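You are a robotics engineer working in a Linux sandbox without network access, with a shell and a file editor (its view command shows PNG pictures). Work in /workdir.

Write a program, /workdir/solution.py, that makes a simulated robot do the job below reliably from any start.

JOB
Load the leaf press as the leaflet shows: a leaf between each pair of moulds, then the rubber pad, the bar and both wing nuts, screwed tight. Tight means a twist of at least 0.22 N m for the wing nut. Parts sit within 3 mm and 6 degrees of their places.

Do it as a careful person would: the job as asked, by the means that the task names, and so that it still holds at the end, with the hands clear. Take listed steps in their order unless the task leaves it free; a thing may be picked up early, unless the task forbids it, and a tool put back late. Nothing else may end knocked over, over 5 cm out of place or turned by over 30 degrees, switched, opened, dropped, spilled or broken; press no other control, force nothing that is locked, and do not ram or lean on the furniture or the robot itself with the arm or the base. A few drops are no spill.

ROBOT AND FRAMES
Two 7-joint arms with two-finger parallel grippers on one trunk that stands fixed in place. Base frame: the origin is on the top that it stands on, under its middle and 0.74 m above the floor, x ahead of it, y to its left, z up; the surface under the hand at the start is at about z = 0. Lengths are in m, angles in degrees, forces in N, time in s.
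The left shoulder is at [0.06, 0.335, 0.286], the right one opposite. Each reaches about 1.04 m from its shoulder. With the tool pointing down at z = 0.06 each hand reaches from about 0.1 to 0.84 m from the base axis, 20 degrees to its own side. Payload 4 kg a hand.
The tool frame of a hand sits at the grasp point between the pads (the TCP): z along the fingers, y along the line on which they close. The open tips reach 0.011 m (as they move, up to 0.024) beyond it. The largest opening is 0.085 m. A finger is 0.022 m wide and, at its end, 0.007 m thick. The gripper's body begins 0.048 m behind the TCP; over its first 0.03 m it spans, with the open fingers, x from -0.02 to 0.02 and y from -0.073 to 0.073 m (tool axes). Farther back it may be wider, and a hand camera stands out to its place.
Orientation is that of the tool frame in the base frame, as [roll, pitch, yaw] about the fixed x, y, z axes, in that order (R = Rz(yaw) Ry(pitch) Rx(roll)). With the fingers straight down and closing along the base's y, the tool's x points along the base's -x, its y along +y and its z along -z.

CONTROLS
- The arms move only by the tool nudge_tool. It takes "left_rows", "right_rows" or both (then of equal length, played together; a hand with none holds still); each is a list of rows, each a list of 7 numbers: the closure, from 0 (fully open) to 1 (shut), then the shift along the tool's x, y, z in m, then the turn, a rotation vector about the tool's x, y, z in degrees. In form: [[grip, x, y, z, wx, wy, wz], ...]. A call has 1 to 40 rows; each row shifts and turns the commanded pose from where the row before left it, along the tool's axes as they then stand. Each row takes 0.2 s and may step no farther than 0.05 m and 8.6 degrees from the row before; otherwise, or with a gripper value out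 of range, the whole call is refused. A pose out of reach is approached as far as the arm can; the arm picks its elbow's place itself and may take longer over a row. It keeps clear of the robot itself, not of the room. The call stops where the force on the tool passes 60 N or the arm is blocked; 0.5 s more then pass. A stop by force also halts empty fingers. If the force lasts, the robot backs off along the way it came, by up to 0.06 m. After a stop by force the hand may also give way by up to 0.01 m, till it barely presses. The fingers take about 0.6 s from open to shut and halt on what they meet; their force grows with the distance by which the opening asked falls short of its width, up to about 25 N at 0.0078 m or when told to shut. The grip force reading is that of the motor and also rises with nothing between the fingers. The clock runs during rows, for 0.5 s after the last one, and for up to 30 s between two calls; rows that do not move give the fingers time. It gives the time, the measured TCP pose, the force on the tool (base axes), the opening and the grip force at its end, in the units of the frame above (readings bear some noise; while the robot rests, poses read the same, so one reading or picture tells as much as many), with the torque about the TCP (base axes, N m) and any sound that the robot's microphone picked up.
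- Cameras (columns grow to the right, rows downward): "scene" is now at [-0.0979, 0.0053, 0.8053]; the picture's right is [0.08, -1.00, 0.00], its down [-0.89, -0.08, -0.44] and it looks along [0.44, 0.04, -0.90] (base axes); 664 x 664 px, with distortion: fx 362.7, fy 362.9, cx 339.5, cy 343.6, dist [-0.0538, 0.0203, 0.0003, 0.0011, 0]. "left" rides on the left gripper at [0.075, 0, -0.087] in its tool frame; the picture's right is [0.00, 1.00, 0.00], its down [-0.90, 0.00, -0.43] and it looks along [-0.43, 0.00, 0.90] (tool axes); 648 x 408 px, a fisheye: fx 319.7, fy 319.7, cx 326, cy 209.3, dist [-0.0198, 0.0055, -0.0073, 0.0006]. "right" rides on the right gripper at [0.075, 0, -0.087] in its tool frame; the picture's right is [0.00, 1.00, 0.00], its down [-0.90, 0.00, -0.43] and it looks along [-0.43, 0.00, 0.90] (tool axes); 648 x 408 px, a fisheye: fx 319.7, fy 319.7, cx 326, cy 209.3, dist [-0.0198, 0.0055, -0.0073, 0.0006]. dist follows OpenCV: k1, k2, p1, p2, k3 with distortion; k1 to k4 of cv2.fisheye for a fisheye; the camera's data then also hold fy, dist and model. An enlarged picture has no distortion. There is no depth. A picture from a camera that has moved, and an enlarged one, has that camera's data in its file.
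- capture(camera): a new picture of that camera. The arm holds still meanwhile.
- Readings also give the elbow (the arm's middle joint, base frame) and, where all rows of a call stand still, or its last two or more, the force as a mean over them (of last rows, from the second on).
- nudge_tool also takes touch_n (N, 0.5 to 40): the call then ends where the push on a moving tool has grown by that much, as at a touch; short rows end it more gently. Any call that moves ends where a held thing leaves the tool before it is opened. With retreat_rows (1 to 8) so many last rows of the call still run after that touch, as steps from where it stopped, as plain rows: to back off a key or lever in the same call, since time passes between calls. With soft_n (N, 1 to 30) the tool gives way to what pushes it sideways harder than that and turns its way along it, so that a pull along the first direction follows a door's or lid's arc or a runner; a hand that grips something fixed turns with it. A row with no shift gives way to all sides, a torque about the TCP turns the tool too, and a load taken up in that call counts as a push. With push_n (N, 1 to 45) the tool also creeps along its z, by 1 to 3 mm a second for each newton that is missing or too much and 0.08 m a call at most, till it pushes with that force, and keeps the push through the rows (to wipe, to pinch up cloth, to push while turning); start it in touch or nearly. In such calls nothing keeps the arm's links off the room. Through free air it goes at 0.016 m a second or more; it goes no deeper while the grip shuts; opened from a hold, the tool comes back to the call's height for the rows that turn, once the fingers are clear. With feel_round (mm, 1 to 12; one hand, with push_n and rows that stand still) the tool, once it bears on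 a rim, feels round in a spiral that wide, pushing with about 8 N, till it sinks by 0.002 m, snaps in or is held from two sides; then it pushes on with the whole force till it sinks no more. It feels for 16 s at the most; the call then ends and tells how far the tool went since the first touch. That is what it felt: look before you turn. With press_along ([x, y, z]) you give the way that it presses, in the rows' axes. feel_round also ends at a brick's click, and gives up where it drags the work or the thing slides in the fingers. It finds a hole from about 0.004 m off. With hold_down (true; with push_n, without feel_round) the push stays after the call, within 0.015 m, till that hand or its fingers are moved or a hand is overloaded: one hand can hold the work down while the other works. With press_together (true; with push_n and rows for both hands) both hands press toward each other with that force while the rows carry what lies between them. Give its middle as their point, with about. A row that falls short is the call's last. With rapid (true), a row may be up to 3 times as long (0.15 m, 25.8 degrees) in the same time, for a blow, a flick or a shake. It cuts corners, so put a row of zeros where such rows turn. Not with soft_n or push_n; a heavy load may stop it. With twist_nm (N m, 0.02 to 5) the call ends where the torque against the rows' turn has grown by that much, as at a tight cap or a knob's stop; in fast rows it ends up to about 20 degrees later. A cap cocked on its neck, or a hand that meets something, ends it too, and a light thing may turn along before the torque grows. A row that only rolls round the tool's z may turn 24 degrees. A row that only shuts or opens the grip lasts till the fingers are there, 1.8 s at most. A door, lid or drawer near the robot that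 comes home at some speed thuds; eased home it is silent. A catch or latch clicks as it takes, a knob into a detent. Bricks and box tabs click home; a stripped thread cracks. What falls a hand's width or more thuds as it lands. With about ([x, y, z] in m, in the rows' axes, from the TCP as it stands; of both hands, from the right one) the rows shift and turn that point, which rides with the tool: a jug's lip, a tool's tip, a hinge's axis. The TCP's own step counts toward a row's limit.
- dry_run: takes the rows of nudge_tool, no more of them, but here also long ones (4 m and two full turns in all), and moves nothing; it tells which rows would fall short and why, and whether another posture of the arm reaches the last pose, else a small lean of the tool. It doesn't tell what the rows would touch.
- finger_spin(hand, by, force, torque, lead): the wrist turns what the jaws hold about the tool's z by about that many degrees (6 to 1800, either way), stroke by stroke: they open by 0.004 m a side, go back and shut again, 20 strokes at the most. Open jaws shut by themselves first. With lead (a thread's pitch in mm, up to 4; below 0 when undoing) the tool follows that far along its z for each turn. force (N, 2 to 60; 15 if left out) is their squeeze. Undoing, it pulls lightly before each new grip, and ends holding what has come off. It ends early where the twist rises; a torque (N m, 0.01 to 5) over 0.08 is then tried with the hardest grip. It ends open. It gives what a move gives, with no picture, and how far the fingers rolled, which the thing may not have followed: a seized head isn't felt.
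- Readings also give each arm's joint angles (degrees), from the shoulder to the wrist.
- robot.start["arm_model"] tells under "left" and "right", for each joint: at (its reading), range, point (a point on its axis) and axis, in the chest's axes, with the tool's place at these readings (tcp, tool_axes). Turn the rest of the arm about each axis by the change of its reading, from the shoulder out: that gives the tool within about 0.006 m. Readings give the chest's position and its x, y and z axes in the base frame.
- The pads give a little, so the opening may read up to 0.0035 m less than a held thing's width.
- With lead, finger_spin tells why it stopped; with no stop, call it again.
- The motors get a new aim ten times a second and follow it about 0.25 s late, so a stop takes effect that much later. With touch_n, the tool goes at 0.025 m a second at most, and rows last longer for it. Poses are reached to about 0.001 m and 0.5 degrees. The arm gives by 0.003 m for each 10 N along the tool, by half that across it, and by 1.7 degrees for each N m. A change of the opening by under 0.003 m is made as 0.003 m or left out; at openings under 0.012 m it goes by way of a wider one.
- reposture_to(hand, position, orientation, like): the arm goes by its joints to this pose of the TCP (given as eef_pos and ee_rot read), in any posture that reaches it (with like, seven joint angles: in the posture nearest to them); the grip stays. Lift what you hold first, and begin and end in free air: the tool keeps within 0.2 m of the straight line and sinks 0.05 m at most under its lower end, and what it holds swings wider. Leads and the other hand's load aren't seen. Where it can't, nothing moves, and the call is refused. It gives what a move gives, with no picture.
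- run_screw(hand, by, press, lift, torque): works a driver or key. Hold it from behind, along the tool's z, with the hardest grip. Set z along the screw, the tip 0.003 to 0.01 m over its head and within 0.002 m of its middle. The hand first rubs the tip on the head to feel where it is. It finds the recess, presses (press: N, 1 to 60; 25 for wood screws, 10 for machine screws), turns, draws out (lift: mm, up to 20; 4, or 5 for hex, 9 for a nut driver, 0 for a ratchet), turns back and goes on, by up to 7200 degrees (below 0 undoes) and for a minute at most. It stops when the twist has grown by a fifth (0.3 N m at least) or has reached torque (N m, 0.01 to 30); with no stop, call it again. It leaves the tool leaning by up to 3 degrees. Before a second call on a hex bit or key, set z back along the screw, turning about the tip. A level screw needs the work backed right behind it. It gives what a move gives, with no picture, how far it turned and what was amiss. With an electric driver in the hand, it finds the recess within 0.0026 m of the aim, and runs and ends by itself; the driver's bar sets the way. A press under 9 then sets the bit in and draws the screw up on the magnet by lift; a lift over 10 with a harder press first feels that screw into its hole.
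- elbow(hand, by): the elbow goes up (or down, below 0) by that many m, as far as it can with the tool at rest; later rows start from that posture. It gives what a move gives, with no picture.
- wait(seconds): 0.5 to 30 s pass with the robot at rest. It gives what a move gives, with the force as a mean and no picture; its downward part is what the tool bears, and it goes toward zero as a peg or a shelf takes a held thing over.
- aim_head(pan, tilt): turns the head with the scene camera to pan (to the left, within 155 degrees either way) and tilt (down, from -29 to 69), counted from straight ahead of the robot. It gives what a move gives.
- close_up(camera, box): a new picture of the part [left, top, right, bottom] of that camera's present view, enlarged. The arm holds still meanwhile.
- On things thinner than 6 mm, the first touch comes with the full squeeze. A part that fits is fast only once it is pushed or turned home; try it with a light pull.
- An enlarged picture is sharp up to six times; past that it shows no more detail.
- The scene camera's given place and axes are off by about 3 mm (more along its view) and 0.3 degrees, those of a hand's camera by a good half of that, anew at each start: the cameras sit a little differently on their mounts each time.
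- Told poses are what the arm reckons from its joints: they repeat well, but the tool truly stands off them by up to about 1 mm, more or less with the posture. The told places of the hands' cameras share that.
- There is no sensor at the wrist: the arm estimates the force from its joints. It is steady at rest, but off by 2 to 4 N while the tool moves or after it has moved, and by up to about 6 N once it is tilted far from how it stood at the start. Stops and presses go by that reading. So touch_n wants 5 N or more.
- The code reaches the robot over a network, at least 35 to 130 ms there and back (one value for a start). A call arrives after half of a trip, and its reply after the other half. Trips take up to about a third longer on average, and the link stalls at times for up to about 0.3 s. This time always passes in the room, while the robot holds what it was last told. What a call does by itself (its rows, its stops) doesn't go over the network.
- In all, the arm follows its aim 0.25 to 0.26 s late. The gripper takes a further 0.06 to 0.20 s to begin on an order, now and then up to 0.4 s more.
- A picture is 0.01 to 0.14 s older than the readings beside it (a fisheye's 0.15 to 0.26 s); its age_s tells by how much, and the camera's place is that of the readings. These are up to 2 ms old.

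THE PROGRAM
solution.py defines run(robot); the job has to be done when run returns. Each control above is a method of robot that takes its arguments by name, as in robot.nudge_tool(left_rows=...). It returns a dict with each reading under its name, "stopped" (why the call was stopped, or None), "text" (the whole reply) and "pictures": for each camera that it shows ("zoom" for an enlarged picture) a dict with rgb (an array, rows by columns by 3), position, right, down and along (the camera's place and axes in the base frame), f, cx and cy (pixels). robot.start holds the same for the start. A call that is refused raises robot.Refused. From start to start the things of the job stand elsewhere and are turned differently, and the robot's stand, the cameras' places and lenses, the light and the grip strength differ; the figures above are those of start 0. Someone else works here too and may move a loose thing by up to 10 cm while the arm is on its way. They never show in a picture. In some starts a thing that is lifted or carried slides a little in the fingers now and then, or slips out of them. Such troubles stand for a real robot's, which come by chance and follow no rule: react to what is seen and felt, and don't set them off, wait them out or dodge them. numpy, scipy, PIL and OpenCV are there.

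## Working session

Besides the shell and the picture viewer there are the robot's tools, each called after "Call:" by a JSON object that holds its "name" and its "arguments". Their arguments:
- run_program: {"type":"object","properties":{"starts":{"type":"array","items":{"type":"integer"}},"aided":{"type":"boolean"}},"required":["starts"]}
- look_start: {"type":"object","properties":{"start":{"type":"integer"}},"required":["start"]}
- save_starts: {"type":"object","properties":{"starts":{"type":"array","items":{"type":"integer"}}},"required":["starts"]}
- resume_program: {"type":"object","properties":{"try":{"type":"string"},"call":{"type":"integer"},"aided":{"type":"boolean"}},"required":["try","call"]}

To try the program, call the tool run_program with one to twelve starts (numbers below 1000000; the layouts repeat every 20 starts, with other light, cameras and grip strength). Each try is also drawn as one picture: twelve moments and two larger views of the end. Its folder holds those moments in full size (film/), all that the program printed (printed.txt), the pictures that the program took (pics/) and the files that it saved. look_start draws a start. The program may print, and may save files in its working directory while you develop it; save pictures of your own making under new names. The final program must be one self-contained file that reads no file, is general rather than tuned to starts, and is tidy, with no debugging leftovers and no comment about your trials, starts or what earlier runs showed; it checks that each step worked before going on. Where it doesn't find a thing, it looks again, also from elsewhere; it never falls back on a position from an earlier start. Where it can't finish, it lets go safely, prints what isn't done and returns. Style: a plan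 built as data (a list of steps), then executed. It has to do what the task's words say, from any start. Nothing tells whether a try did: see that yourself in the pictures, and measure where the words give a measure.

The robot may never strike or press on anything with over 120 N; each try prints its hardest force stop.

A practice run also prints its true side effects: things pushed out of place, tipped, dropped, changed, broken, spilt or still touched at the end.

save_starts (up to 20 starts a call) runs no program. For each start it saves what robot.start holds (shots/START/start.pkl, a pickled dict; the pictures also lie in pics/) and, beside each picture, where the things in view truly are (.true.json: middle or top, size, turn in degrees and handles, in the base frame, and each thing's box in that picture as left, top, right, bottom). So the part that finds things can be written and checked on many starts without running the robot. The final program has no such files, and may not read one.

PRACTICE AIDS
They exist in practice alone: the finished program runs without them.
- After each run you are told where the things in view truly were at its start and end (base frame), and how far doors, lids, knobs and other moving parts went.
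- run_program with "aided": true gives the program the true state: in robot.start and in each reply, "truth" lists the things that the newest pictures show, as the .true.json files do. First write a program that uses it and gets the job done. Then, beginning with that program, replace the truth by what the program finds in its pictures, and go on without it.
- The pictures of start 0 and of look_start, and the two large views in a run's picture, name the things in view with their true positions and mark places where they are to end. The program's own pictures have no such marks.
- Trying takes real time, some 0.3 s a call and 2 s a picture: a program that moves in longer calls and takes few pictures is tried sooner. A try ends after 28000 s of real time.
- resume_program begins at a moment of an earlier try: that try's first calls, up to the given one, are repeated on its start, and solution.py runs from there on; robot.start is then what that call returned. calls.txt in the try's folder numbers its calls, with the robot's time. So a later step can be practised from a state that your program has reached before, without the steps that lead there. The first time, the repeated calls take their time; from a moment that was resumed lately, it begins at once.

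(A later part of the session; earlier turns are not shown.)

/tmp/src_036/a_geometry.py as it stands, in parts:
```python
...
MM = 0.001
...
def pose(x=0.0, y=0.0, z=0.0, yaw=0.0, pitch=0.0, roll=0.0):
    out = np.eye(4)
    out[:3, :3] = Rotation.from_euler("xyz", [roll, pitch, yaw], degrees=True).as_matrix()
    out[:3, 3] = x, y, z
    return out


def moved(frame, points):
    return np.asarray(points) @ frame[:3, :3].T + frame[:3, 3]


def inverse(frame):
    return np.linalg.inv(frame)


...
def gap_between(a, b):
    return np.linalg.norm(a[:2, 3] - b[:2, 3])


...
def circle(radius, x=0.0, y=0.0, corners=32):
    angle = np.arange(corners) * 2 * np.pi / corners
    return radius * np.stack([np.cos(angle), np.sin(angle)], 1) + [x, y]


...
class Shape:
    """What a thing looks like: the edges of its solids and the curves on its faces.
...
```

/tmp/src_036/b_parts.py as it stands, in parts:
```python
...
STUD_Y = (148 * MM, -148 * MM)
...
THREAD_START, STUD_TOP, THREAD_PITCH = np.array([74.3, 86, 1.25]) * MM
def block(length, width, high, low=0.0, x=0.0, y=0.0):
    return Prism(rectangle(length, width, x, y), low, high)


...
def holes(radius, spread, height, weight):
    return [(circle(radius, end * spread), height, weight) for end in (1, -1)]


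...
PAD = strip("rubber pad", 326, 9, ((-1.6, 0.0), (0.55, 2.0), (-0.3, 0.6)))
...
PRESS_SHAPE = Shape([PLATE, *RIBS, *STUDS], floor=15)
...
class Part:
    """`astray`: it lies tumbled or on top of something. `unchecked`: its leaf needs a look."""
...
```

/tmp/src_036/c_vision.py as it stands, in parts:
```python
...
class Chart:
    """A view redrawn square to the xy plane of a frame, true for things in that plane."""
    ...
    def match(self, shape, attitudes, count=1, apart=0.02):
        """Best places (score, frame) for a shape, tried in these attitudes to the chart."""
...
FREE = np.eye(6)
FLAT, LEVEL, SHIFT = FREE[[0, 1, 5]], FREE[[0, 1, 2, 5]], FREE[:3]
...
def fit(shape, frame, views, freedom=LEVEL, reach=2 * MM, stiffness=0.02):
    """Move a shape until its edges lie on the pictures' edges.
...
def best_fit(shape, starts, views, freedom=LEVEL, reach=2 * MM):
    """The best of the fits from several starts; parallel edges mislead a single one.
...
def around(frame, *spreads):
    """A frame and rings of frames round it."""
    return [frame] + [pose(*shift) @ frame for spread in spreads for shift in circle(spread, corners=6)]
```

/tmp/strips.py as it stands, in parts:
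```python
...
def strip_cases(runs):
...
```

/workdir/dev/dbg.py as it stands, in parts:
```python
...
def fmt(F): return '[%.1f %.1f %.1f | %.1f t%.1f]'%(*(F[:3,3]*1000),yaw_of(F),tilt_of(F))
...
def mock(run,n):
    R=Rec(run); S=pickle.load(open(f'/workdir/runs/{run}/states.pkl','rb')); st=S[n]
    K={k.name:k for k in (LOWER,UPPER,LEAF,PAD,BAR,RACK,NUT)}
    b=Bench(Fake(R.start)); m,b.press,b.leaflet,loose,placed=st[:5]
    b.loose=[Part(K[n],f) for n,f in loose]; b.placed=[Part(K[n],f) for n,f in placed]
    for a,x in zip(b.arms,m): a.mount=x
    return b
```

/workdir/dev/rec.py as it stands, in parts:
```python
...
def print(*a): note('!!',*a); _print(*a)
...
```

```bash
cd /workdir && cat dev/src/g_bench.py && sed -n 75,205p dev/src/e_arm.py
```

```text
# ---------------------------------------------------------------- knowing the bench

NEAREST = 0.14  # closer to the robot than this, the cameras see mostly the robot itself


class Bench:
    """The robot at its bench: what lies where, and how to move and look round it."""

    def __init__(self, robot):
        self.link = Link(robot)
        self.arms = [Arm(self.link, side) for side in ("left", "right")]
        self.press = self.leaflet = self.hold = self.lost = None
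        self.loose, self.placed, self.misses = [], [], []

    def parts(self, kind):
        return [part for part in self.loose if part.kind is kind]

    def missing(self, kind):
        return kind.count - sum(part.kind is kind for part in self.placed)

    def record(self, kind, frame):
        self.placed.append(Part(kind, frame))
        return self.placed[-1]

    def placed_at(self, kind, frame):
        return min((part for part in self.placed if part.kind is kind),
                   key=lambda part: gap_between(part.frame, frame))

    def things(self, but=None):
        """All solids that stand on the table."""
        fixed = [(self.press, solid) for solid in PRESS_SOLIDS + ROOM_SOLIDS] + [(self.leaflet, LEAFLET_SOLID)]
        return fixed + [solid for part in self.loose + self.placed if part is not but for solid in part.solids]

    def obstacles(self, but=None):
        return Obstacles(self.things(but) + [(np.eye(4), solid) for solid in (TABLE_TOP, *ROBOT_SOLIDS)])

    def has_room_for(self, part, others=()):
        """Whether a part could lie there and not be inside the press, its load or these others."""
        solids = [(self.press, solid) for solid in PRESS_SOLIDS]
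        solids += [solid for other in (*self.placed, *others) for solid in other.solids]
        core = np.array([[1, 0, 1.6], [-1, 0, 1.6], [0, 1, 1.6], [0, -1, 1.6]]) * part.kind.size / 4 * MM
        return Obstacles(solids).gaps([part.frame], np.c_[core, np.zeros(4)]).min() > -1.5 * MM

    def free_spots(self, part, count=2):
        """Clear places on the table, handy for the arms and near a part."""
        others, balls = Obstacles(self.things(but=part)), np.array([[0, 0, 0.003, part.kind.length / 2]])
        spots = [pose(x, side * y) for x in np.arange(0.3, 0.52, 0.03) for y in np.arange(0.18, 0.48, 0.03)
                 for side in (1, -1)]
        spots.sort(key=lambda spot: gap_between(spot, part.frame) + 2 * abs(spot[0, 3] - 0.38)
                   + 5 * max(0.0, 0.06 - others.gaps([spot], balls).min()))
        return spots[:count]

    def other(self, arm):
        return self.arms[arm is self.arms[0]]

    # Moving

    def travel(self, arm, goal, alone=True):
        """Take a hand, with what it holds, to a pose in free air."""
        if alone:
            self.park(self.other(arm))
        if not self.follow_route(arm, goal) or arm.contorted:
            note("  unwinding", arm.reading("joint angles"))
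            arm.unwind()
            if not self.follow_route(arm, goal):
                raise Trouble(f"the {arm.side} hand fell short")

    def follow_route(self, arm, goal):
        """Tells whether the hand got to its goal."""
        balls = hand_balls(round(max(arm.opening, WIDEST * (1 - arm.closure)), 3))
        if self.hold and self.hold.arm is arm:
            balls = np.vstack([balls, part_balls(self.hold.kind, self.hold.frame)])
        if arm.move(*route(arm.reach, arm.tool, goal, self.obstacles(), balls)):
            note("  stopped:", self.link.readings["stopped"])
            raise Trouble(f"the {arm.side} hand was stopped on its way")
        arm.settle()
        return np.linalg.norm(arm.tool[:3, 3] - goal[:3, 3]) < 0.01

    def park(self, arm):
        if np.linalg.norm(arm.tool[:3, 3] - arm.parking[:3, 3]) > 0.02:
            self.travel(arm, arm.parking, alone=False)
            if abs(arm.reading("joint angles")[2]) > 10:
                arm.reposture(arm.parking)
        if arm.closure:
            arm.set_opening(WIDEST)
            arm.settle()

    # Looking

    def look_at(self, point, distance, radius=None, unlike=None):
        """A view of a point from the hand that gets there most easily, if asked from another side."""
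        obstacles = self.obstacles()
        options = [(arm, arm.viewpoint(point, distance, yaw, lean))
                   for arm in self.arms for lean in (10, -10) for yaw in range(0, 360, 30)]
        costs = [crossing(arm, point) + strain(arm, tool, obstacles, WIDEST) for arm, tool in options]
        if unlike:
            costs += 100 * np.array([gap_between(tool @ arm.mount, unlike.frame) < 0.6 * distance
                                     for arm, tool in options])
        if min(costs) == np.inf:
            raise Trouble("no hand can get there to look")
        arm, tool = options[np.argmin(costs)]
        arm.closure = 0.0
        self.travel(arm, tool)
        return arm.look(point, radius) if radius else arm.look()

    def get_ready(self):
        """Calibrate the hands' cameras, measure the press and find the parts."""
        for arm in self.arms:
            arm.reposture(arm.parking)
            if not arm.calibrate():
                arm.reposture(arm.parking @ pose(yaw=40))
                if not arm.calibrate():
                    raise Trouble(f"the {arm.side} camera does not make out the fingers")
        for pan, tilt in ((0, 62), (25, 55), (-25, 55)):
            self.link.call("aim_head", pan=pan, tilt=tilt)
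            scene = View(self.link.picture("scene"))
            self.press = find_press(scene)
            self.leaflet = None if self.press is None else find_leaflet(scene, self.press)
            if self.leaflet is not None:
                break
        else:
            raise Trouble("the press and its leaflet are not to be seen")
        arm, views = self.arms[0], []
        for y in (0.095, -0.095):
            point = moved(self.press, [0, y, PLATE_TOP])
            self.travel(arm, arm.viewpoint(point, 0.21, 180 - 40 * np.sign(y)))
            views.append(arm.look(point, 0.085))
        for reach in (12 * MM, 6 * MM):
            self.press, _ = fit(PRESS_SHAPE, self.press, views, FLAT, reach, stiffness=0.001)
        self.press, support = best_fit(PRESS_SHAPE, around(self.press, 1.5 * MM, 4 * MM), views, FLAT)
        note("  press", fmt(self.press), "%.2f" % support)
        if support < 0.5:
            raise Trouble("the press could not be measured")
        self.survey()

    def survey(self):
        """Find all loose parts anew, with the arms out of the way."""
        for arm in self.arms:
            self.park(arm)
        scene = View(self.link.picture("scene"))
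        leaflet = find_leaflet(scene, self.press)
        self.leaflet = self.leaflet if leaflet is None else leaflet
        screen = scene.hidden_by = [(self.leaflet, LEAFLET_SOLID)]

        def enlarge(point, radius):
            box = box_round(scene.picture, scene.project(point), radius / np.linalg.norm(point - scene.eye))
            return View(self.link.picture("scene", box), hidden_by=screen)

        sides = [(arm, self.press @ pose(y=arm.outward * 0.28)) for arm in self.arms]
        zooms = [(enlarge(zone[:3, 3], 0.35), zone) for _, zone in sides]
        looks = [(arm.look(hidden_by=screen), zone) for arm, zone in sides]
        self.loose = []
        for kind in (LOWER, UPPER, LEAF, RACK, PAD, BAR):
            self.gather(kind, [(scene, self.press)] if kind in (PAD, BAR) else zooms + looks)
        self.gather_nuts(zooms, enlarge)
        for kind in (LOWER, UPPER, LEAF, RACK, PAD, BAR, NUT): note("  " + kind.name, *[fmt(p.frame) for p in self.parts(kind)]) if self.missing(kind) else 0  #dbg

    def short_of(self, kind):
        return len(self.parts(kind)) < self.missing(kind)

    def credible(self, kind, hits, least):
        """The best of these (score, frame), leaving out where there is no room or a closer look found nothing."""
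        hits = [(score - 0.15 * sum(miss.kind is kind and gap_between(miss.frame, frame) < 0.02
                                    for miss in self.misses), frame)
                for score, frame in hits if self.has_room_for(Part(kind, frame))]
        return [frame for score, frame in distinct(kind, hits) if score > least]

    def keep(self, kind, hits):
        """Add the likeliest of these (score, frame) to the loose parts, as far as any are missing."""
        known = [part for part in self.placed + self.loose if part.kind is kind]
        hits = [hit for hit in hits if all(gap_between(part.frame, hit[1]) > 0.03 for part in known)]
        self.loose += [Part(kind, frame) for frame in self.credible(kind, hits, 0.4)[:kind.count - len(known)]]

    def gather(self, kind, sightings):
        if self.missing(kind):
            self.keep(kind, [hit for view, zone in sightings for hit in find_parts(kind, view, zone, (0.3, 0.34))])

    def gather_nuts(self, sightings, enlarge):
        known = self.things() + [(arm.tool, solid) for arm in self.arms for solid in hand_solids(arm.opening)]
        found = [(score, place) for view, zone in sightings for score, place in specks(view, zone, (0.3, 0.34), known)
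                 if place[0] > NEAREST]
        for _, place in sorted(found, key=lambda speck: -speck[0])[:8]:
            if self.short_of(NUT):
                frame, support = find_nut(enlarge(place, 0.06), place)
                note("  speck", place / MM, fmt(frame), "%.2f" % support)
                self.keep(NUT, [(support, frame)] if support > 0.62 else [])

    def hunt(self, lost):
        """Look from two sides where a mould or a nut was lost, and farther out until none is missing."""
        kind = lost.kind
        for spot in around(pose(*lost.middle[:2], 0.02), 0.11):
            with suppress(Trouble):
                first = self.look_at(spot[:3, 3], 0.24, 0.12)
                views = first, self.look_at(spot[:3, 3], 0.24, 0.12, unlike=first)
                others = [part for part in self.loose if part.kind is not kind]
                hits = [(support, frame) for support, frame in find_strays(kind, views, spot[:3, 3])
                        if self.has_room_for(Part(kind, frame), others)]
                for s, f in distinct(kind, hits): note("  hunted", fmt(f), "floor %.1f" % (Part(kind, f).floor / MM), "%.2f" % s)  #dbg
                for frame in self.credible(kind, hits, 0.6):
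                    same = [part for part in self.parts(kind) if gap_between(part.frame, frame) < 0.7 * kind.width]
                    if same or self.short_of(kind):
                        self.loose = [as_found(kind, frame)] + [part for part in self.loose if part not in same]
            if not self.short_of(kind):
                break

    def search(self, kind):
        """The loose parts of a kind; if none is known, the hands look round the table for one."""
        lookouts = [pose(x, side * y) for y in (0.2, 0.42, 0.0) for x in (0.22, 0.44) for side in (1, -1)][:-1]
        for zone in lookouts:
            if self.parts(kind):
                break
            with suppress(Trouble):
                view = self.look_at(zone[:3, 3], 0.34)
                view.hidden_by.append((self.leaflet, LEAFLET_SOLID))
                if kind is NUT:
                    self.gather_nuts([(view, zone)], lambda point, radius: self.look_at(point, 0.2, radius))
                else:
                    self.gather(kind, [(view, zone)])
        if not self.parts(kind):
            raise Trouble(f"no {kind.name} is to be found")
        return self.parts(kind)
        self.reach = Reach(np.add(link.readings["chest position"], [*joints[0][:2], joints[1][2]]))
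        self.lens = link.readings["pictures"][side]
        self.mount, self.closure = MOUNT, 0.0
        self.parking = self.reach.tool([min(0, 10 * self.outward), 0.42, 0.36, 0, 0, 0])

    def reading(self, name):
        return self.link.readings[f"{self.side}_{name}"]

    @property
    def tool(self):
        roll, pitch, yaw = self.reading("ee_rot")
        return pose(*self.reading("eef_pos"), yaw, pitch, roll)

    @property
    def opening(self):
        return self.reading("opening")

    @property
    def contorted(self):
        """Whether the elbow or the wrist has swung over to where the joints soon run out."""
        return max(abs(self.reading("joint angles")[k]) for k in (2, 4)) > 95

    def rows_through(self, frames, pace):
        """Rows that lead through these frames; a frame given twice is a pause."""
        rows, at = [], self.tool
        for goal in frames:
            shift, turn = goal[:3, 3] - at[:3, 3], turn_between(at, goal)
            count = 1 + int(max(np.linalg.norm(shift) / pace, np.linalg.norm(turn) / 8.4))
            for k in range(count):
                axes = at[:3, :3] @ Rotation.from_rotvec(turn * k / count, degrees=True).as_matrix()
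                rows.append([self.closure, *(axes.T @ shift / count), *(turn / count)])
            at = goal
        return rows

    def play(self, rows, **options):
        """Run rows; returns why they were stopped, or None."""
        for first in range(0, len(rows), 40):
            chunk = np.array(rows[first:first + 40], float).tolist()
            stopped = self.link.call("nudge_tool", **{f"{self.side}_rows": chunk}, **options)["stopped"]
            if stopped:
                return stopped
        return None

    def move(self, *frames, pace=0.036, **options):
        return self.play(self.rows_through(frames, pace), **options)

    def steer(self, goal, span=0.0):
        """Move to a pose in free air and correct until the readings bear it out.

        Something held that reaches `span` from the tool has its ends brought right, too.
        """
        for gain in (1.0, 0.7, 0.7, 0.7, 0.7, 0.7):
            shift, turn = (goal - self.tool)[:3, 3], np.radians(goal[:3, :3] @ turn_between(self.tool, goal))
            if np.linalg.norm([*shift, *(0.02 * turn), 0.7 * span * turn[2]]) < 0.55 * MM:
                break
            if self.move(nudged(self.tool, gain * np.r_[shift, turn]), pace=0.015):
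                raise Trouble(f"the {self.side} hand was stopped")

    def rise(self, height):
        """Go straight up, slowly at first."""
        start = self.tool
        rows = self.rows_through([raised(start, min(height, 0.02))], 0.007)
        self.play(rows + self.rows_through([raised(start, max(height - 0.02, 0))], 0.03))
        self.settle()

    def roll(self, angle, pace=12.0, advance=0.0):
        """Rows that turn the tool about its own axis."""
        count = int(abs(angle) / pace + 0.999)
        return [[self.closure, 0, 0, advance / count, 0, 0, angle / count] for _ in range(count)]

    def press_down(self, force, rows, **options):
        down = self.tool[:3, :3].T @ [0, 0, -1]
        return self.play(rows, push_n=force, press_along=down.tolist(), **options)

    def still(self, count=1):
        return [[self.closure, 0, 0, 0, 0, 0, 0]] * count

    def set_opening(self, opening):
        self.closure = float(np.clip(1 - opening / WIDEST, 0, 1))
        self.play(self.still(2))

    def settle(self):
        self.link.call("wait", seconds=0.5)

    def reposture(self, tool):
        mirror = self.outward * np.array([-1, 1, 1, 1, 1, 1, 1])
        like = self.reach.joints(tool) * np.where(np.arange(7) % 2, 1, mirror)
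        angles = Rotation.from_matrix(tool[:3, :3]).as_euler("xyz", degrees=True)
        self.link.call("reposture_to", hand=self.side, position=tool[:3, 3].tolist(),
                       orientation=angles.tolist(), like=like.tolist())
        self.settle()

    def unwind(self):
        """Go well up and back to the usual posture."""
        for _ in range(6):
            if self.tool[2, 3] < 0.25:
                self.rise(0.28 - self.tool[2, 3])
        if self.tool[2, 3] < 0.17:
            raise Trouble(f"the {self.side} arm cannot get free")
        self.reposture(self.parking)

    def viewpoint(self, point, distance, yaw, lean=0.0):
        """The tool's pose from which the camera looks at a point from this far."""
        attitude = pose(yaw=yaw) @ DOWN @ pose(pitch=lean)
        return pose(*(point - moved(attitude @ self.mount, [0, 0, distance]))) @ attitude

    def look(self, around=None, radius=0.05, hidden_by=()):
        """A view from the hand's camera, enlarged round a point if one is given."""
        camera, box = self.tool @ self.mount, None
        if around is not None:
            local = moved(inverse(camera), around)
            box = box_round(self.lens, project(self.lens, local), radius / np.linalg.norm(local))
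        own = [(self.tool, solid) for solid in hand_solids(self.opening)]
        return View(self.link.picture(self.side, box), camera, own + list(hidden_by))

    def calibrate(self):
        """Find how the camera sits on the hand from where it sees the open fingers."""
        view = View(self.link.picture(self.side, [166, 200, 486, 400]), MOUNT)
        shifts = itertools.product((0, -3, 3), (0, -2, 2, -4, 4), (0, -4, 4))
        starts = [pose(*shift) for shift in np.array(sorted(shifts, key=np.linalg.norm)) * MM]
        pads, support = fit(PADS, best_fit(PADS, starts, [view], SHIFT)[0], [view], SHIFT, stiffness=0.001)
        note("  calibrated", pads[:3, 3] / MM, "%.2f" % support)
        self.mount = inverse(pads) @ MOUNT
        return support > 0.75


def box_round(lens_data, pixel, angle):
    size = np.array(lens_data["rgb"].shape[1::-1])
    half = min(lens_data["f"] * angle, size.min() / 2)
    middle = np.clip(pixel, half, size - half)
    return [*(middle - half), *(middle + half)]
```

```bash
cd /workdir && cat dev/src/d_find.py && cat dev/src/f_planner.py
```

```text
# ---------------------------------------------------------------- finding things

def tint_of(view, points, table):
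    red, green, blue = np.log((view.colour(points) + 4) / (table + 4))
    return green, red - green, green - blue


def has_tint(kind, frame, view, table):
    spots = rectangle(kind.length * 0.55, kind.width * (0.3 if kind is LEAF else 0.75))
    spots = np.vstack([spots, spots * [0.4, 1]])
    tint = tint_of(view, moved(frame, np.c_[spots, np.full(8, kind.height)]), table)
    return all(low <= value <= high for value, (low, high) in zip(tint, kind.tint))


def table_colour(chart):
    colours = chart.rgb[chart.seen]
    order = np.argsort(colours.sum(1))
    return np.median(colours[order[len(order) // 2:len(order) * 9 // 10]], 0)


def find_parts(kind, view, zone, half, rest=None, least=0.45):
    """The parts of a kind that a view shows lying in a zone, as (score, frame)."""
    rest = kind.rest if rest is None else rest
    step = 2 * MM if kind.length < 0.1 else 3 * MM
    chart = Chart(view, raised(zone, rest + kind.height), half, step)
    if not chart.seen.any():
        return []
    table = table_colour(chart)
    yaws = np.arange(0, 180, min(10.0, np.degrees(4 * step / kind.length)))
    attitudes = [pose(z=-kind.height, yaw=yaw) for yaw in yaws]
    hits = [(score, frame) for score, frame in chart.match(kind.face, attitudes, 3 * kind.count + 9, kind.width / 2)
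            if score > least and has_tint(kind, frame, view, table)]
    return [(score, fit(kind.face, frame, [view], FLAT, reach=1.5 * step)[0])
            for score, frame in distinct(kind, hits)]


def distinct(kind, hits):
    """The best of these (score, frame) that do not overlap."""
    kept = []
    for score, frame in sorted(hits, key=lambda hit: -hit[0]):
        if all(gap_between(frame, other) > kind.width * 0.9 for _, other in kept):
            kept.append((score, frame))
    return kept[:kind.count]


def find_press(view):
    chart = Chart(view, pose(0.35, 0, PLATE_TOP), (0.3, 0.45), 3 * MM)
    attitudes = [pose(z=-PLATE_TOP, yaw=yaw) for yaw in np.arange(-30, 30, 1.5)]
    inside = np.c_[np.vstack([rectangle(0.07, 0.26), rectangle(0.02, 0.2)]), np.full(8, PLATE_TOP)]
    for score, frame in chart.match(PRESS_FACE, attitudes, 5):
        if score > 0.5 and tint_of(view, moved(frame, inside), table_colour(chart))[0] < -0.35:
            return fit(PRESS_FACE, frame, [view], FLAT, reach=4 * MM)[0]
    return None


def find_leaflet(view, press):
    """The frame of the middle of the leaflet's foot, found by its print, or None."""
    step = 3
    chart = Chart(view, press @ pose(x=0.21) @ LEAFLET_LEAN @ pose(x=0.15), (0.27, 0.5), step * MM)
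    tone = np.log(chart.rgb.mean(2) + 10)
    ink = np.clip(cv2.dilate(cv2.GaussianBlur(tone, (0, 0), 1.5), np.ones((15, 15))) - tone, 0, 0.7)
    pattern = np.zeros((300 // step, 420 // step), np.float32)
    for patch in LEAFLET_PRINT:
        cv2.fillPoly(pattern, [np.round((patch[:, ::-1] + [210, 0]) / step).astype(np.int32)], 1.0)
    scores = cv2.matchTemplate(ink, cv2.GaussianBlur(pattern, (0, 0), 2), cv2.TM_CCOEFF_NORMED)
    row, column = np.unravel_index(scores.argmax(), scores.shape)
    if scores.max() < 0.4:
        return None
    sight = chart.points[row, column + 210 // step] - view.eye
    return pose(*(view.eye - sight * view.eye[2] / sight[2]), yaw=yaw_of(press))


def specks(view, zone, half, known, count=4):
    """Small, lone things on the table that no known solid accounts for, as (score, place).

    Their edges run every way, which tells them from the table's rim and from long shadows.
    """
    chart = Chart(view, raised(zone, 0.01), half, 1.5 * MM)
    points = chart.points[::2, ::2]
    on_table = view.eye + (points.reshape(-1, 3) - view.eye) * view.eye[2] / (view.eye[2] - 0.01)
    covered = np.zeros(len(on_table), bool)
    for frame, solid in known:
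        covered |= solid.hides(moved(inverse(frame), on_table), moved(inverse(frame), view.eye))
    clear = cv2.dilate(covered.reshape(points.shape[:2]).astype(np.uint8), np.ones((7, 7))) == 0
    edges = chart.edges * np.linalg.norm(chart.edges, axis=2, keepdims=True)
    energy = cv2.blur(np.linalg.norm(edges, axis=2), (2, 2))[::2, ::2] * clear
    edges = cv2.blur(edges, (2, 2))[::2, ::2] * clear[..., None]
    radius = np.hypot(*np.mgrid[-14:15, -14:15]) * 3
    core, ring = (mask / mask.sum() for mask in (radius < 18, (radius > 30) & (radius < 42)))
    score = cv2.filter2D(energy, -1, core - ring) - np.linalg.norm(cv2.filter2D(edges, -1, core), axis=2)
    places = []
    while len(places) < count and score.max() > 0.02:
        cell = np.unravel_index(score.argmax(), score.shape)
        places.append((float(score[cell]), points[cell]))
        cv2.circle(score, (int(cell[1]), int(cell[0])), 10, 0.0, -1)
    return places


def find_nut(view, place, floor=0.0):
    """The frame of a wing nut near a place, however it lies, and the fit's worth."""
    chart = Chart(view, pose(place[0], place[1], floor + 0.011), 0.04, 0.6 * MM)
    fits = []
    for rest in NUT_RESTS:
        frame = chart.match(NUT.shape, [pose(z=-0.011, yaw=yaw) @ rest for yaw in range(0, 360, 8)])[0][1]
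        fits.append(best_fit(NUT.shape, [frame, *around(frame, MM)[1::2]], [view], FLAT, 1.5 * MM))
    return max(fits, key=lambda hit: hit[1])


def find_strays(kind, views, spot):
    """Moulds or nuts near a spot, however and on whatever they lie, as (support, frame)."""
    rests = NUT_RESTS if kind is NUT else [
        *(kind.resting(roll) for roll in (0, 20, 45, 90)), *(kind.resting(pitch=pitch) for pitch in (20, 90))]
    attitudes = [pose(yaw=yaw, z=-Part(kind, rest).middle[2]) @ rest for rest in rests for yaw in range(0, 360, 10)]
    fits = []
    for view, height in itertools.product(views, np.arange(0.01, 0.08 if kind is NUT else 0.06, 0.015)):
        chart = Chart(view, pose(*spot[:2], height), 0.07 + kind.length / 2, kind.length / 40)
        for _, frame in chart.match(kind.body, attitudes, 4, kind.width / 2):
            frame, _ = fit(kind.body, frame, [view], FREE, kind.length / 16)
            frame, _ = fit(kind.body, frame, views, FREE, kind.length / 16)
            fits.append(fit(kind.body, frame, views, FREE, 1.5 * MM)[::-1])
    hits = [(support, right_way_up(kind, frame, views)) for support, frame in fits if support > 0.6]
    return [(support, frame) for support, frame in hits if Part(kind, frame).floor > -4 * MM]


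def as_found(kind, frame):
    """The part with this frame, astray unless it lies on the table as it should."""
    part = Part(kind, frame)
    if kind is NUT:
        return Part(kind, frame, astray=part.floor > 4 * MM)
    corners = kind.solids[0].starts
    for roll in (0, 90, -90, 180):
        rest = pose(*part.middle[:2], yaw=yaw_of(frame)) @ kind.resting(roll)
        if np.linalg.norm(moved(rest, corners) - moved(frame, corners), axis=1).max() < 4 * MM:
            return Part(kind, rest, astray=roll != 0)
    return Part(kind, frame, astray=True)


def right_way_up(kind, frame, views):
    """This frame of a mould or the same upside down, whichever its engraving bears out."""
    def evidence(way):
        support = fit(kind.engraving, way, views, SHIFT, 1.5 * MM)[1]
        return support - 0.5 if support else 0.0
    return max(frame, frame @ pose(z=kind.height, roll=180), key=evidence) if kind.engraving else frame
# ---------------------------------------------------------------- choosing grips and routes

class Obstacles:
    """Solids, each with the frame it stands in, to measure clearances against."""

    def __init__(self, solids):
        normals = [solid.normals @ frame[:3, :3].T for frame, solid in solids]
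        self.offsets = np.hstack([solid.offsets + turned @ frame[:3, 3]
                                  for (frame, solid), turned in zip(solids, normals)])
        self.first = np.cumsum([0] + [len(turned) for turned in normals[:-1]])
        self.normals = np.vstack(normals)

    def gaps(self, tools, balls):
        """The least gap to each solid of balls that ride on a tool through these frames."""
        least = np.inf
        for tool in tools:
            depth = self.normals @ moved(tool, balls[:, :3]).T - self.offsets[:, None]
            least = np.minimum(least, (np.maximum.reduceat(depth, self.first) - balls[:, 3]).min(1))
        return least


def part_balls(kind, frame):
    """Points over the underside and the top of a part."""
    along = np.linspace(-0.5, 0.5, int(kind.length / 0.008) + 2) * kind.length
    points = list(itertools.product(along, np.linspace(-0.5, 0.5, 5) * kind.width, (0, kind.height)))
    return np.c_[moved(frame, points), np.zeros(len(points))]


@dataclass(eq=False)
class Grip:
    """Where the tool stands in a part's axes, how wide it holds, and how awkward that is."""
    tool: np.ndarray
    width: float
    slack: float
    cost: float
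    leeway: float = 5 * MM

    @property
    def opening(self):
        return min(self.width + self.slack, WIDEST)

    @property
    def release(self):
        return min(self.width + self.leeway, WIDEST)


def grips_across(turn, width, tip, leans, offsets=(0,), cost=0.0, slacks=(12, 5), leeway=5):
    """Grips on a level part with the finger tips `tip` over its underside (all in mm)."""
    grips = []
    for flip, lean, offset, slack in itertools.product((0, 180), leans, offsets, slacks):
        corner = 9 * abs(np.sin(np.radians(lean)))
        tips = pose(z=(tip + corner) * MM, yaw=turn + flip) @ pose(x=offset * MM) @ DOWN @ pose(pitch=lean)
        grips.append(Grip(tips @ pose(z=-tip_reach(width * MM)), width * MM, slack * MM,
                          cost + (lean / 20) ** 2 + abs(offset) / 10 + 0.5 * (slack < 8), leeway * MM))
    return grips


LEANS = (0, 12, -12, 24, -24, 34, -34)
AWKWARD = 12
HUB_WIDTH, HUB_TURN = 17.7 * MM, -22.5
GRIPS = {
    LOWER: grips_across(90, 80, 5.5, LEANS, slacks=[5]) + grips_across(0, 44, 5.5, LEANS, (0, 14, -14), 0.3),
    UPPER: grips_across(90, 80, 3, LEANS, slacks=[5]) + grips_across(0, 44, 3, LEANS, (0, 14, -14), 0.3),
    LEAF: grips_across(0, 27, -3.5, (0, 12, -12), leeway=1.6),
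    PAD: grips_across(0, 40, 1.5, LEANS),
    BAR: grips_across(0, 40, 2.5, LEANS),
    NUT: grips_across(HUB_TURN, HUB_WIDTH / MM, 1.5, (0, 12, -12, 24, -24), slacks=[14]),
}


def beyond_wings(nut, distance):
    """A frame on the table under a fallen nut's axis, this far from its foot, with x toward the foot."""
    heading = np.degrees(np.arctan2(-nut.frame[1, 2], -nut.frame[0, 2]))
    return pose(*moved(nut.frame, [0, 0, distance])[:2], nut.floor, heading)


def slanted(lean, width, clearance):
    """A tool that leans over the origin, with the lowest corner of its finger tips just over it."""
    tips = DOWN @ pose(pitch=-lean) @ pose(x=-np.clip(lean / 3, -11, 11) * MM)
    lowest = moved(tips, np.array([[11, 0, 0], [-11, 0, 0]]) * MM)[:, 2].min()
    return raised(tips, clearance - lowest) @ pose(z=-tip_reach(width))


def wing_grips(nut):
    """Grips on the wing tips of a fallen nut."""
    spot = inverse(nut.frame) @ beyond_wings(nut, 19 * MM)
    return [Grip(spot @ slanted(lean, NUT.length, 0.4 * MM) @ pose(yaw=flip), NUT.length - MM, 14 * MM,
                 abs(lean - 40) / 30)
            for lean in (-25, -12, 0, 12, 25, 35, 45, 55) for flip in (0, 180)]


def tumbled_grips(kind):
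    """Grips on a mould from all round, which serve to turn it over."""
    faces = np.eye(4), pose(z=kind.height, roll=180)
    ways = [(pose(yaw=90), kind.length, 5 * MM, 0.0)] + [
        (pose(x=x), kind.width, 9 * MM, 0.5 + 30 * abs(x)) for x in (0, 0.014, -0.014, 0.026, -0.026)]
    return [Grip(face @ way @ slanted(lean, width, 2.5 * MM) @ pose(yaw=flip), width, slack, cost + (lean / 40) ** 2)
            for face in faces for way, width, slack, cost in ways for lean in range(-60, 61, 15) for flip in (0, 180)]


def grips_on(part):
    if part.kind is NUT:
        return wing_grips(part) if part.fallen else GRIPS[NUT]
    return tumbled_grips(part.kind) if part.astray else GRIPS[part.kind]


@dataclass(eq=False)
class Transfer:
    """A way to take a part and to put it down."""
    arm: Arm
    part: Part
    grip: Grip
    place: np.ndarray
    cost: float

    @property
    def pick(self):
        return self.part.frame @ self.grip.tool


def strain(arm, tool, obstacles, opening):
    """The cost of lowering a hand to a pose: high near joint limits and obstacles."""
    margin = min(arm.reach.margin(tool), arm.reach.margin(raised(tool, 0.07)))
    if margin < 4 or tool[2, 2] > -0.5:
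        return np.inf
    gaps = obstacles.gaps([raised(tool, height) for height in (0, 0.02, 0.045)], hand_balls(opening)) / MM
    if gaps.min() < 0.3:
        return np.inf
    return (max(0, 40 - margin) / 20) ** 2 + np.sum(np.maximum(0, 7 - gaps) ** 2) / 25


def crossing(arm, point):
    """The cost of reaching over to the other arm's side."""
    return (max(0.0, -arm.outward * point[1]) / 0.04) ** 2


def best_transfer(arms, part, places, obstacles):
    """The cheapest way to bring a part to one of the places (frame, cost), or None."""
    best = None
    for grip, arm in itertools.product(sorted(grips_on(part), key=lambda g: g.cost), arms):
        if best and grip.cost >= best.cost:
            break
        taking = grip.cost + crossing(arm, part.middle) + strain(arm, part.frame @ grip.tool, obstacles, grip.opening)
        for place, extra in places:
            if taking + extra < (best.cost if best else np.inf):
                cost = taking + extra + strain(arm, place @ grip.tool, obstacles, grip.release)
                if cost < (best.cost if best else np.inf):
                    best = Transfer(arm, part, grip, place, cost)
    return best


def route(reach, start, goal, obstacles, balls):
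    """Frames that lead up, across and down to a goal, as low as is safe, pausing at the corners."""
    best = (-np.inf, None)
    for rise, tuck in itertools.product((0, 0.02, 0.04, 0.06, 0.09, 0.12, 0.16), (0, 0.05, 0.11)):
        top = min(max(start[2, 3], goal[2, 3]), 0.2) + rise
        a, b = (reach.stance(raised(end, max(0, top - end[2, 3]))) for end in (start, goal))
        shares = np.linspace(0, 1, 3 * int(np.max(np.abs(b - a) / [3.5, 0.03, 0.03, 7, 7, 7.5])) + 4)
        stances = a + shares[:, None] * (b - a)
        stances[:, 1] -= np.clip(stances[:, 1] - 0.28, 0, tuck) * np.sin(np.pi * shares)
        path = [reach.tool(stance) for stance in stances]
        gap = obstacles.gaps(path, balls).min()
        if gap > best[0] + MM:
            best = (gap, [path[0], *path[::3], path[-1], goal])
        if gap > 0.02:
            break
    return best[1]
```

```bash
cd /workdir && cat > /tmp/a.py <<'E'
exec(open('/tmp/strips.py').read())
runs=[d.split('/')[-1] for p in ('036',) for d in sorted(glob.glob(f'/workdir/runs/{p}*'))]
C=strip_cases(runs)
def make(L,W,Hh):
    return Shape([block(L,W,Hh)],holes(5,148,Hh,6))
HOLE=Shape(marks=[(circle(5),0.001,1)],spacing=0.7)
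last=None
for c in C:
    if c['k']>1: continue
    if c['run']!=last: b=mock(c['run'],12); last=c['run']
    kind=c['kind']; F=c['tool']@c['H']; sw=np.vstack([LEVEL[[0,2,3]],[0,0,0,*c['tool'][:3,1]]])
    S=make(kind.size[0],c['opening']/MM-(0.5 if kind is PAD else 0),kind.size[2])
    G,s0=best_fit(S,[F@pose(z=z*MM,pitch=p) for z in (0,-2,2,-4) for p in (0,1,-1,3,-3)],c['views'][:1],sw,2.5*MM)
    v=c['views'][1]; own=list(v.hidden_by)
    v.hidden_by=own+Part(kind,G).solids+[s for p in b.placed for s in p.solids]
    P,sp=best_fit(PRESS_SHAPE,around(b.press,1.5*MM),[v],FREE[:2]); v.hidden_by=own
    end=min((G@pose(x=e*0.148,z=kind.height) for e in (1,-1)),key=lambda f:gap_between(f,v.frame))
    ch=Chart(v,end,(0.04,0.01),0.5*MM); sc,Hf=ch.match(HOLE,[np.eye(4)])[0]
    Hf,sh=fit(HOLE,Hf,[v],FREE[:2])
    stud=min((moved(P,[0,y,0]) for y in STUD_Y),key=lambda p:abs(p[1]-v.eye[1]))
    print(c['run'][-2:],kind.name[:3],c['k'],c['side'][0],'own',fmt(inverse(F)@G),'%.2f'%s0,'| press',(P-b.press)[:2,3]/MM,'%.2f'%sp,'| hole-own',(Hf-end)[:2,3]/MM,'%.2f %.2f'%(sc,sh),'| hole-stud',(Hf[:2,3]-stud[:2])/MM,'z %.1f'%((end[2,3]-kind.height-STUD_TOP)/MM))
E
python /tmp/a.py
```

```text
Traceback (most recent call last):
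  File "/tmp/a.py", line 10, in <module>
    if c['run']!=last: b=mock(c['run'],12); last=c['run']
                         ~~~~^^^^^^^^^^^^^
  File "<string>", line 117, in mock
KeyError: 12
```

```bash
cd /workdir && cat dev/rec.py && sed -i "s/b=mock(c\['run'\],12)/b=mock(c['run'],max(k for k in pickle.load(open('runs\/'+c['run']+'\/states.pkl','rb')) if k<c['n']))/" /tmp/a.py && python /tmp/a.py
```

```text
import pickle, traceback
np.set_printoptions(precision=2,suppress=True,linewidth=170)
def fmt(F): return '[%.1f %.1f %.1f | %.1f t%.1f]'%(*(F[:3,3]*1000),yaw_of(F),tilt_of(F))
KINDS={k.name:k for k in (LOWER,UPPER,LEAF,PAD,BAR,RACK,NUT)}
STATES={}
def save(bench):
    STATES[REC[0].n]=([a.mount for a in bench.arms],bench.press,bench.leaflet,[(p.kind.name,p.frame.copy()) for p in bench.loose],[(p.kind.name,p.frame.copy()) for p in bench.placed],[a.closure for a in bench.arms])
    pickle.dump(STATES,open('states.pkl','wb'))
class Recorder:
    def __init__(s,robot):
        s.robot=robot; s.start=robot.start; s.Refused=robot.Refused; s.n=0; s.f=open('rec.pkl','wb'); s.dump(dict(robot.start))
    def dump(s,o): pickle.dump(o,s.f); s.f.flush()
    def __getattr__(s,name):
        def call(**k):
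            s.n+=1
            try: o=getattr(s.robot,name)(**k)
            except s.Refused as e: s.dump((name,k,str(e))); raise
            s.dump((name,k,dict(o)))
            for l in o['text'].split('\n'):
                if 'sound' in l or 'heard' in l: note('  SOUND',l)
            return o
        return call
_print=print; REC=[None]
def note(*a):
    with open('log.txt','a') as f: _print('%3d'%(REC[0].n if REC[0] else 0),*a,file=f)
def print(*a): note('!!',*a); _print(*a)
_run=run
def run(robot):
    REC[0]=Recorder(robot)
    try: _run(REC[0])
    except Exception: note(traceback.format_exc()); _print(traceback.format_exc()[-300:])
50 rub 0 l own [-0.0 1.1 0.3 | 0.0 t0.2] 0.94 | press [-0.51  0.49] 0.70 | hole-own [-0.72  0.3 ] 0.98 0.99 | hole-stud [-0.25  0.33] z 15.5
50 rub 1 l own [-0.0 1.1 0.4 | 0.0 t0.0] 0.96 | press [-0.49  0.74] 0.67 | hole-own [-0.03 -0.14] 0.89 0.99 | hole-stud [-0.39  0.12] z -10.3
50 bar 0 r own [-0.0 -0.8 -0.0 | -0.2 t0.0] 0.88 | press [0.08 0.78] 0.54 | hole-own [ 0.43 12.47] 0.49 0.94 | hole-stud [ 1.28 12.2 ] z 15.0
50 bar 1 r own [-0.0 -0.8 -0.0 | -0.1 t0.5] 0.90 | press [ 0.05 -1.45] 0.54 | hole-own [ 0.35 12.66] 0.90 0.94 | hole-stud [0.67 9.1 ] z -0.5
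51 rub 0 l own [-0.0 0.1 0.6 | 0.0 t0.2] 0.95 | press [0.22 0.94] 0.71 | hole-own [ 0.68 -0.49] 0.97 0.99 | hole-stud [ 1.17 -0.92] z 16.4
51 rub 1 l own [0.0 0.2 0.7 | -0.0 t0.0] 0.96 | press [0.98 0.87] 0.73 | hole-own [ 0.49 -0.  ] 0.89 0.92 | hole-stud [-0.28 -1.92] z -9.1
51 bar 0 r own [0.0 0.9 -0.5 | 0.0 t0.8] 0.91 | press [0.43 1.02] 0.55 | hole-own [  2.07 -25.08] 0.07 0.19 | hole-stud [  1.09 -26.47] z 17.0
51 bar 1 r own [-0.0 0.9 -0.7 | 0.2 t4.1] 0.93 | press [0.46 1.2 ] 0.52 | hole-own [  0.61 -39.34] 0.08 0.14 | hole-stud [  1.16 -32.98] z 0.1
51 bar 0 r own [-0.0 -0.4 -0.5 | -0.1 t0.2] 0.93 | press [0.33 0.94] 0.54 | hole-own [-0.81 -1.34] 0.53 1.00 | hole-stud [-2.34 -2.72] z 15.0
51 bar 1 r own [0.0 -0.4 -0.6 | -0.2 t0.3] 0.93 | press [ 0.16 -1.46] 0.59 | hole-own [-0.85 -1.42] 0.99 1.00 | hole-stud [0.28 0.09] z -9.7
52 rub 0 l own [0.0 -0.7 0.9 | -0.2 t0.4] 0.96 | press [0.11 1.45] 0.71 | hole-own [-0.24  0.63] 0.74 0.99 | hole-stud [-1.91 -0.82] z 15.2
52 rub 1 l own [0.0 -0.7 1.1 | -0.4 t2.8] 0.97 | press [0.32 1.48] 0.71 | hole-own [0.02 1.02] 0.97 0.99 | hole-stud [ 1.47 -4.12] z -1.0
52 bar 0 r own [0.0 -0.7 -0.6 | -0.1 t0.4] 0.94 | press [0.42 1.04] 0.58 | hole-own [ 0.92 -0.48] 0.94 1.00 | hole-stud [-0.12 -1.81] z 16.2
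52 bar 1 r own [-0.0 -0.7 -0.6 | -0.2 t0.6] 0.92 | press [0.34 1.13] 0.61 | hole-own [ 0.48 -0.38] 1.00 1.00 | hole-stud [ 0.72 -1.12] z -9.5
53 rub 0 r own [0.0 -0.2 0.9 | -0.1 t0.3] 0.96 | press [-0.11 -0.23] 0.63 | hole-own [0.69 0.24] 0.99 1.00 | hole-stud [ 1.71 -0.32] z 16.8
53 rub 1 r own [-0.1 -0.2 1.0 | -0.0 t0.2] 0.97 | press [-0.04 -0.42] 0.67 | hole-own [ 0.25 -0.01] 0.79 0.96 | hole-stud [1.39 1.35] z -9.8
53 bar 0 r own [0.0 -0.9 -0.3 | -0.2 t0.4] 0.90 | press [-0.04 -1.03] 0.62 | hole-own [ -2.07 -20.73] 0.67 0.88 | hole-stud [ -0.64 -19.54] z 13.5
53 bar 1 r own [-0.0 -0.9 -0.4 | -0.2 t3.5] 0.88 | press [-0.03 -1.46] 0.63 | hole-own [ -1.56 -20.25] 0.99 1.00 | hole-stud [ -1.22 -25.42] z -20.9
53 bar 0 r own [-0.0 -0.2 -0.4 | -0.2 t0.3] 0.94 | press [0.23 0.78] 0.63 | hole-own [ -1.62 -22.76] 0.66 0.95 | hole-stud [ -0.74 -23.64] z 13.8
53 bar 1 r own [-0.0 -0.2 -0.4 | -0.5 t3.6] 0.90 | press [0.14 0.86] 0.63 | hole-own [ -1.5  -22.11] 0.99 0.97 | hole-stud [ -0.44 -28.13] z -20.0
53 bar 0 r own [-0.0 -0.1 -0.5 | -0.1 t0.3] 0.92 | press [0.24 0.86] 0.63 | hole-own [-1.76  0.08] 0.58 0.85 | hole-stud [-2.8  -1.35] z 13.2
53 bar 1 r own [0.0 -0.1 -0.5 | -0.3 t0.1] 0.90 | press [0.15 0.88] 0.62 | hole-own [-1.41  0.75] 0.99 0.97 | hole-stud [-2.57 -2.61] z -11.7
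54 rub 0 l own [0.0 -0.5 1.0 | -0.0 t0.2] 0.96 | press [-1.3   0.22] 0.69 | hole-own [-0.81 -1.31] 0.73 0.99 | hole-stud [-0.52 -1.44] z 16.8
54 rub 1 l own [0.0 -0.5 1.2 | -0.0 t1.8] 0.95 | press [-1.26  0.28] 0.71 | hole-own [-1.   -1.01] 0.93 0.96 | hole-stud [-1.95  3.08] z 0.5
54 rub 0 l own [-0.0 -0.7 1.0 | -0.0 t0.2] 0.94 | press [-1.53  0.44] 0.71 | hole-own [-0.99 -1.42] 0.72 0.99 | hole-stud [-0.22 -1.8 ] z 16.6
54 rub 1 l own [0.0 -0.7 1.0 | -0.0 t2.0] 0.94 | press [-1.6   0.46] 0.73 | hole-own [-1.52 -1.14] 0.93 0.93 | hole-stud [-0.57  1.75] z 0.2
54 rub 0 l own [-0.0 0.1 1.0 | -0.1 t0.1] 0.94 | press [-1.46  0.18] 0.72 | hole-own [-1.08 -0.95] 0.77 0.99 | hole-stud [ 0.78 -0.6 ] z 16.8
54 rub 1 l own [0.1 0.1 1.1 | -0.1 t1.2] 0.93 | press [-1.44  0.35] 0.73 | hole-own [-1.36 -0.69] 0.93 0.93 | hole-stud [-1.38  2.86] z 0.2
54 rub 0 l own [-0.0 -0.6 1.1 | 0.1 t0.2] 0.94 | press [-1.4   0.36] 0.68 | hole-own [-0.93 -1.05] 0.78 0.99 | hole-stud [ 0.63 -1.44] z 16.8
54 rub 1 l own [0.0 -0.6 1.1 | 0.0 t0.1] 0.94 | press [-1.34  0.47] 0.72 | hole-own [-1.78 -0.03] 0.83 0.93 | hole-stud [0.54 0.38] z -10.7
55 rub 0 l own [0.0 -0.7 0.9 | -0.1 t0.1] 0.97 | press [-1.06  1.21] 0.65 | hole-own [-0.06  1.77] 0.99 0.99 | hole-stud [ 0.76 -0.15] z 15.9
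55 rub 1 l own [-0.0 -0.7 1.0 | 0.1 t1.9] 0.97 | press [0.57 1.06] 0.68 | hole-own [0.26 1.63] 0.97 0.99 | hole-stud [ 1.28 -2.05] z -0.5
55 bar 0 l own [-0.0 -0.6 -0.5 | 0.2 t0.1] 0.93 | press [0.71 1.1 ] 0.59 | hole-own [-0.58  1.11] 0.74 0.99 | hole-stud [-0.62 -0.53] z 14.9
55 bar 1 l own [-0.0 -0.6 -0.4 | 0.1 t0.1] 0.94 | press [0.39 1.1 ] 0.68 | hole-own [-0.37  0.77] 0.98 0.99 | hole-stud [ 0.42 -1.28] z -9.2
56 rub 0 r own [0.0 0.3 1.3 | -0.1 t0.1] 0.96 | press [0.3 0.4] 0.65 | hole-own [-0.75  0.86] 0.96 0.99 | hole-stud [-0.   -0.08] z 15.6
56 rub 1 r own [0.1 0.3 1.3 | -0.1 t0.1] 0.96 | press [0.23 0.47] 0.60 | hole-own [-1.05  0.56] 0.90 0.92 | hole-stud [-0.29 -0.83] z -10.3
56 bar 0 r own [0.0 -0.8 0.0 | 0.1 t0.2] 0.88 | press [0.23 0.34] 0.54 | hole-own [-1.37 -0.15] 0.37 1.00 | hole-stud [-2.03 -1.31] z 14.3
56 bar 1 r own [-0.0 -0.8 0.1 | 0.0 t0.2] 0.89 | press [ 0.22 -1.81] 0.54 | hole-own [-1.43  0.22] 0.87 0.63 | hole-stud [-2.09  0.53] z -11.6
58 rub 0 r own [-0.0 0.1 0.9 | -0.2 t0.3] 0.96 | press [-0.92 -0.7 ] 0.68 | hole-own [-2.93  0.22] 0.70 1.00 | hole-stud [-0.09  0.25] z 15.6
58 rub 1 r own [0.1 0.0 0.9 | -0.3 t0.1] 0.96 | press [0.5  0.59] 0.67 | hole-own [-2.31  0.71] 0.90 0.99 | hole-stud [-2.04 -2.19] z -11.9
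58 bar 0 r own [0.0 -0.7 -0.3 | -0.2 t0.3] 0.93 | press [0.04 0.68] 0.59 | hole-own [ -3.25 -13.07] 0.25 1.00 | hole-stud [ -2.21 -13.64] z 16.1
58 bar 1 r own [0.0 -0.7 -0.2 | -0.3 t0.8] 0.93 | press [0.15 0.67] 0.56 | hole-own [ -2.78 -12.37] 0.99 0.75 | hole-stud [ -1.51 -16.02] z -0.9
58 bar 0 r own [0.0 -0.4 0.0 | -0.1 t0.3] 0.93 | press [0.28 0.43] 0.57 | hole-own [ -2.66 -10.89] 0.36 1.00 | hole-stud [ -1.11 -11.35] z 15.0
58 bar 1 r own [-0.0 -0.5 -0.0 | -0.1 t0.1] 0.94 | press [0.17 0.53] 0.62 | hole-own [ -3.07 -11.03] 0.86 0.56 | hole-stud [-3.   -3.21] z -13.1
59 rub 0 r own [-0.0 0.2 1.3 | -0.0 t0.2] 0.96 | press [0.66 0.69] 0.56 | hole-own [-0.13  0.58] 0.99 0.99 | hole-stud [-0.43  0.03] z 17.1
59 rub 1 r own [-0.1 0.1 1.2 | -0.1 t0.2] 0.96 | press [0.56 0.69] 0.58 | hole-own [-0.21  0.04] 0.90 0.82 | hole-stud [0.43 0.04] z -9.4
59 bar 0 r own [0.0 -0.2 -0.5 | 0.1 t0.3] 0.93 | press [0.54 0.81] 0.51 | hole-own [-1.28 -1.33] 0.71 0.88 | hole-stud [-1.38 -1.63] z 13.5
59 bar 1 r own [0.0 -0.2 -0.5 | 0.1 t0.3] 0.94 | press [0.26 0.87] 0.57 | hole-own [-1.4  -1.16] 1.00 0.94 | hole-stud [-2.44 -2.45] z -11.3
60 rub 0 l own [0.0 -0.7 0.6 | -0.1 t0.1] 0.97 | press [0.01 0.85] 0.65 | hole-own [-0.47  1.19] 0.99 0.99 | hole-stud [-0.74 -0.87] z 15.9
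60 rub 1 l own [-0.0 -0.6 0.8 | -0.1 t5.8] 0.97 | press [0.36 0.98] 0.67 | hole-own [4.34 4.79] 0.51 0.57 | hole-stud [5.   1.49] z -22.7
```

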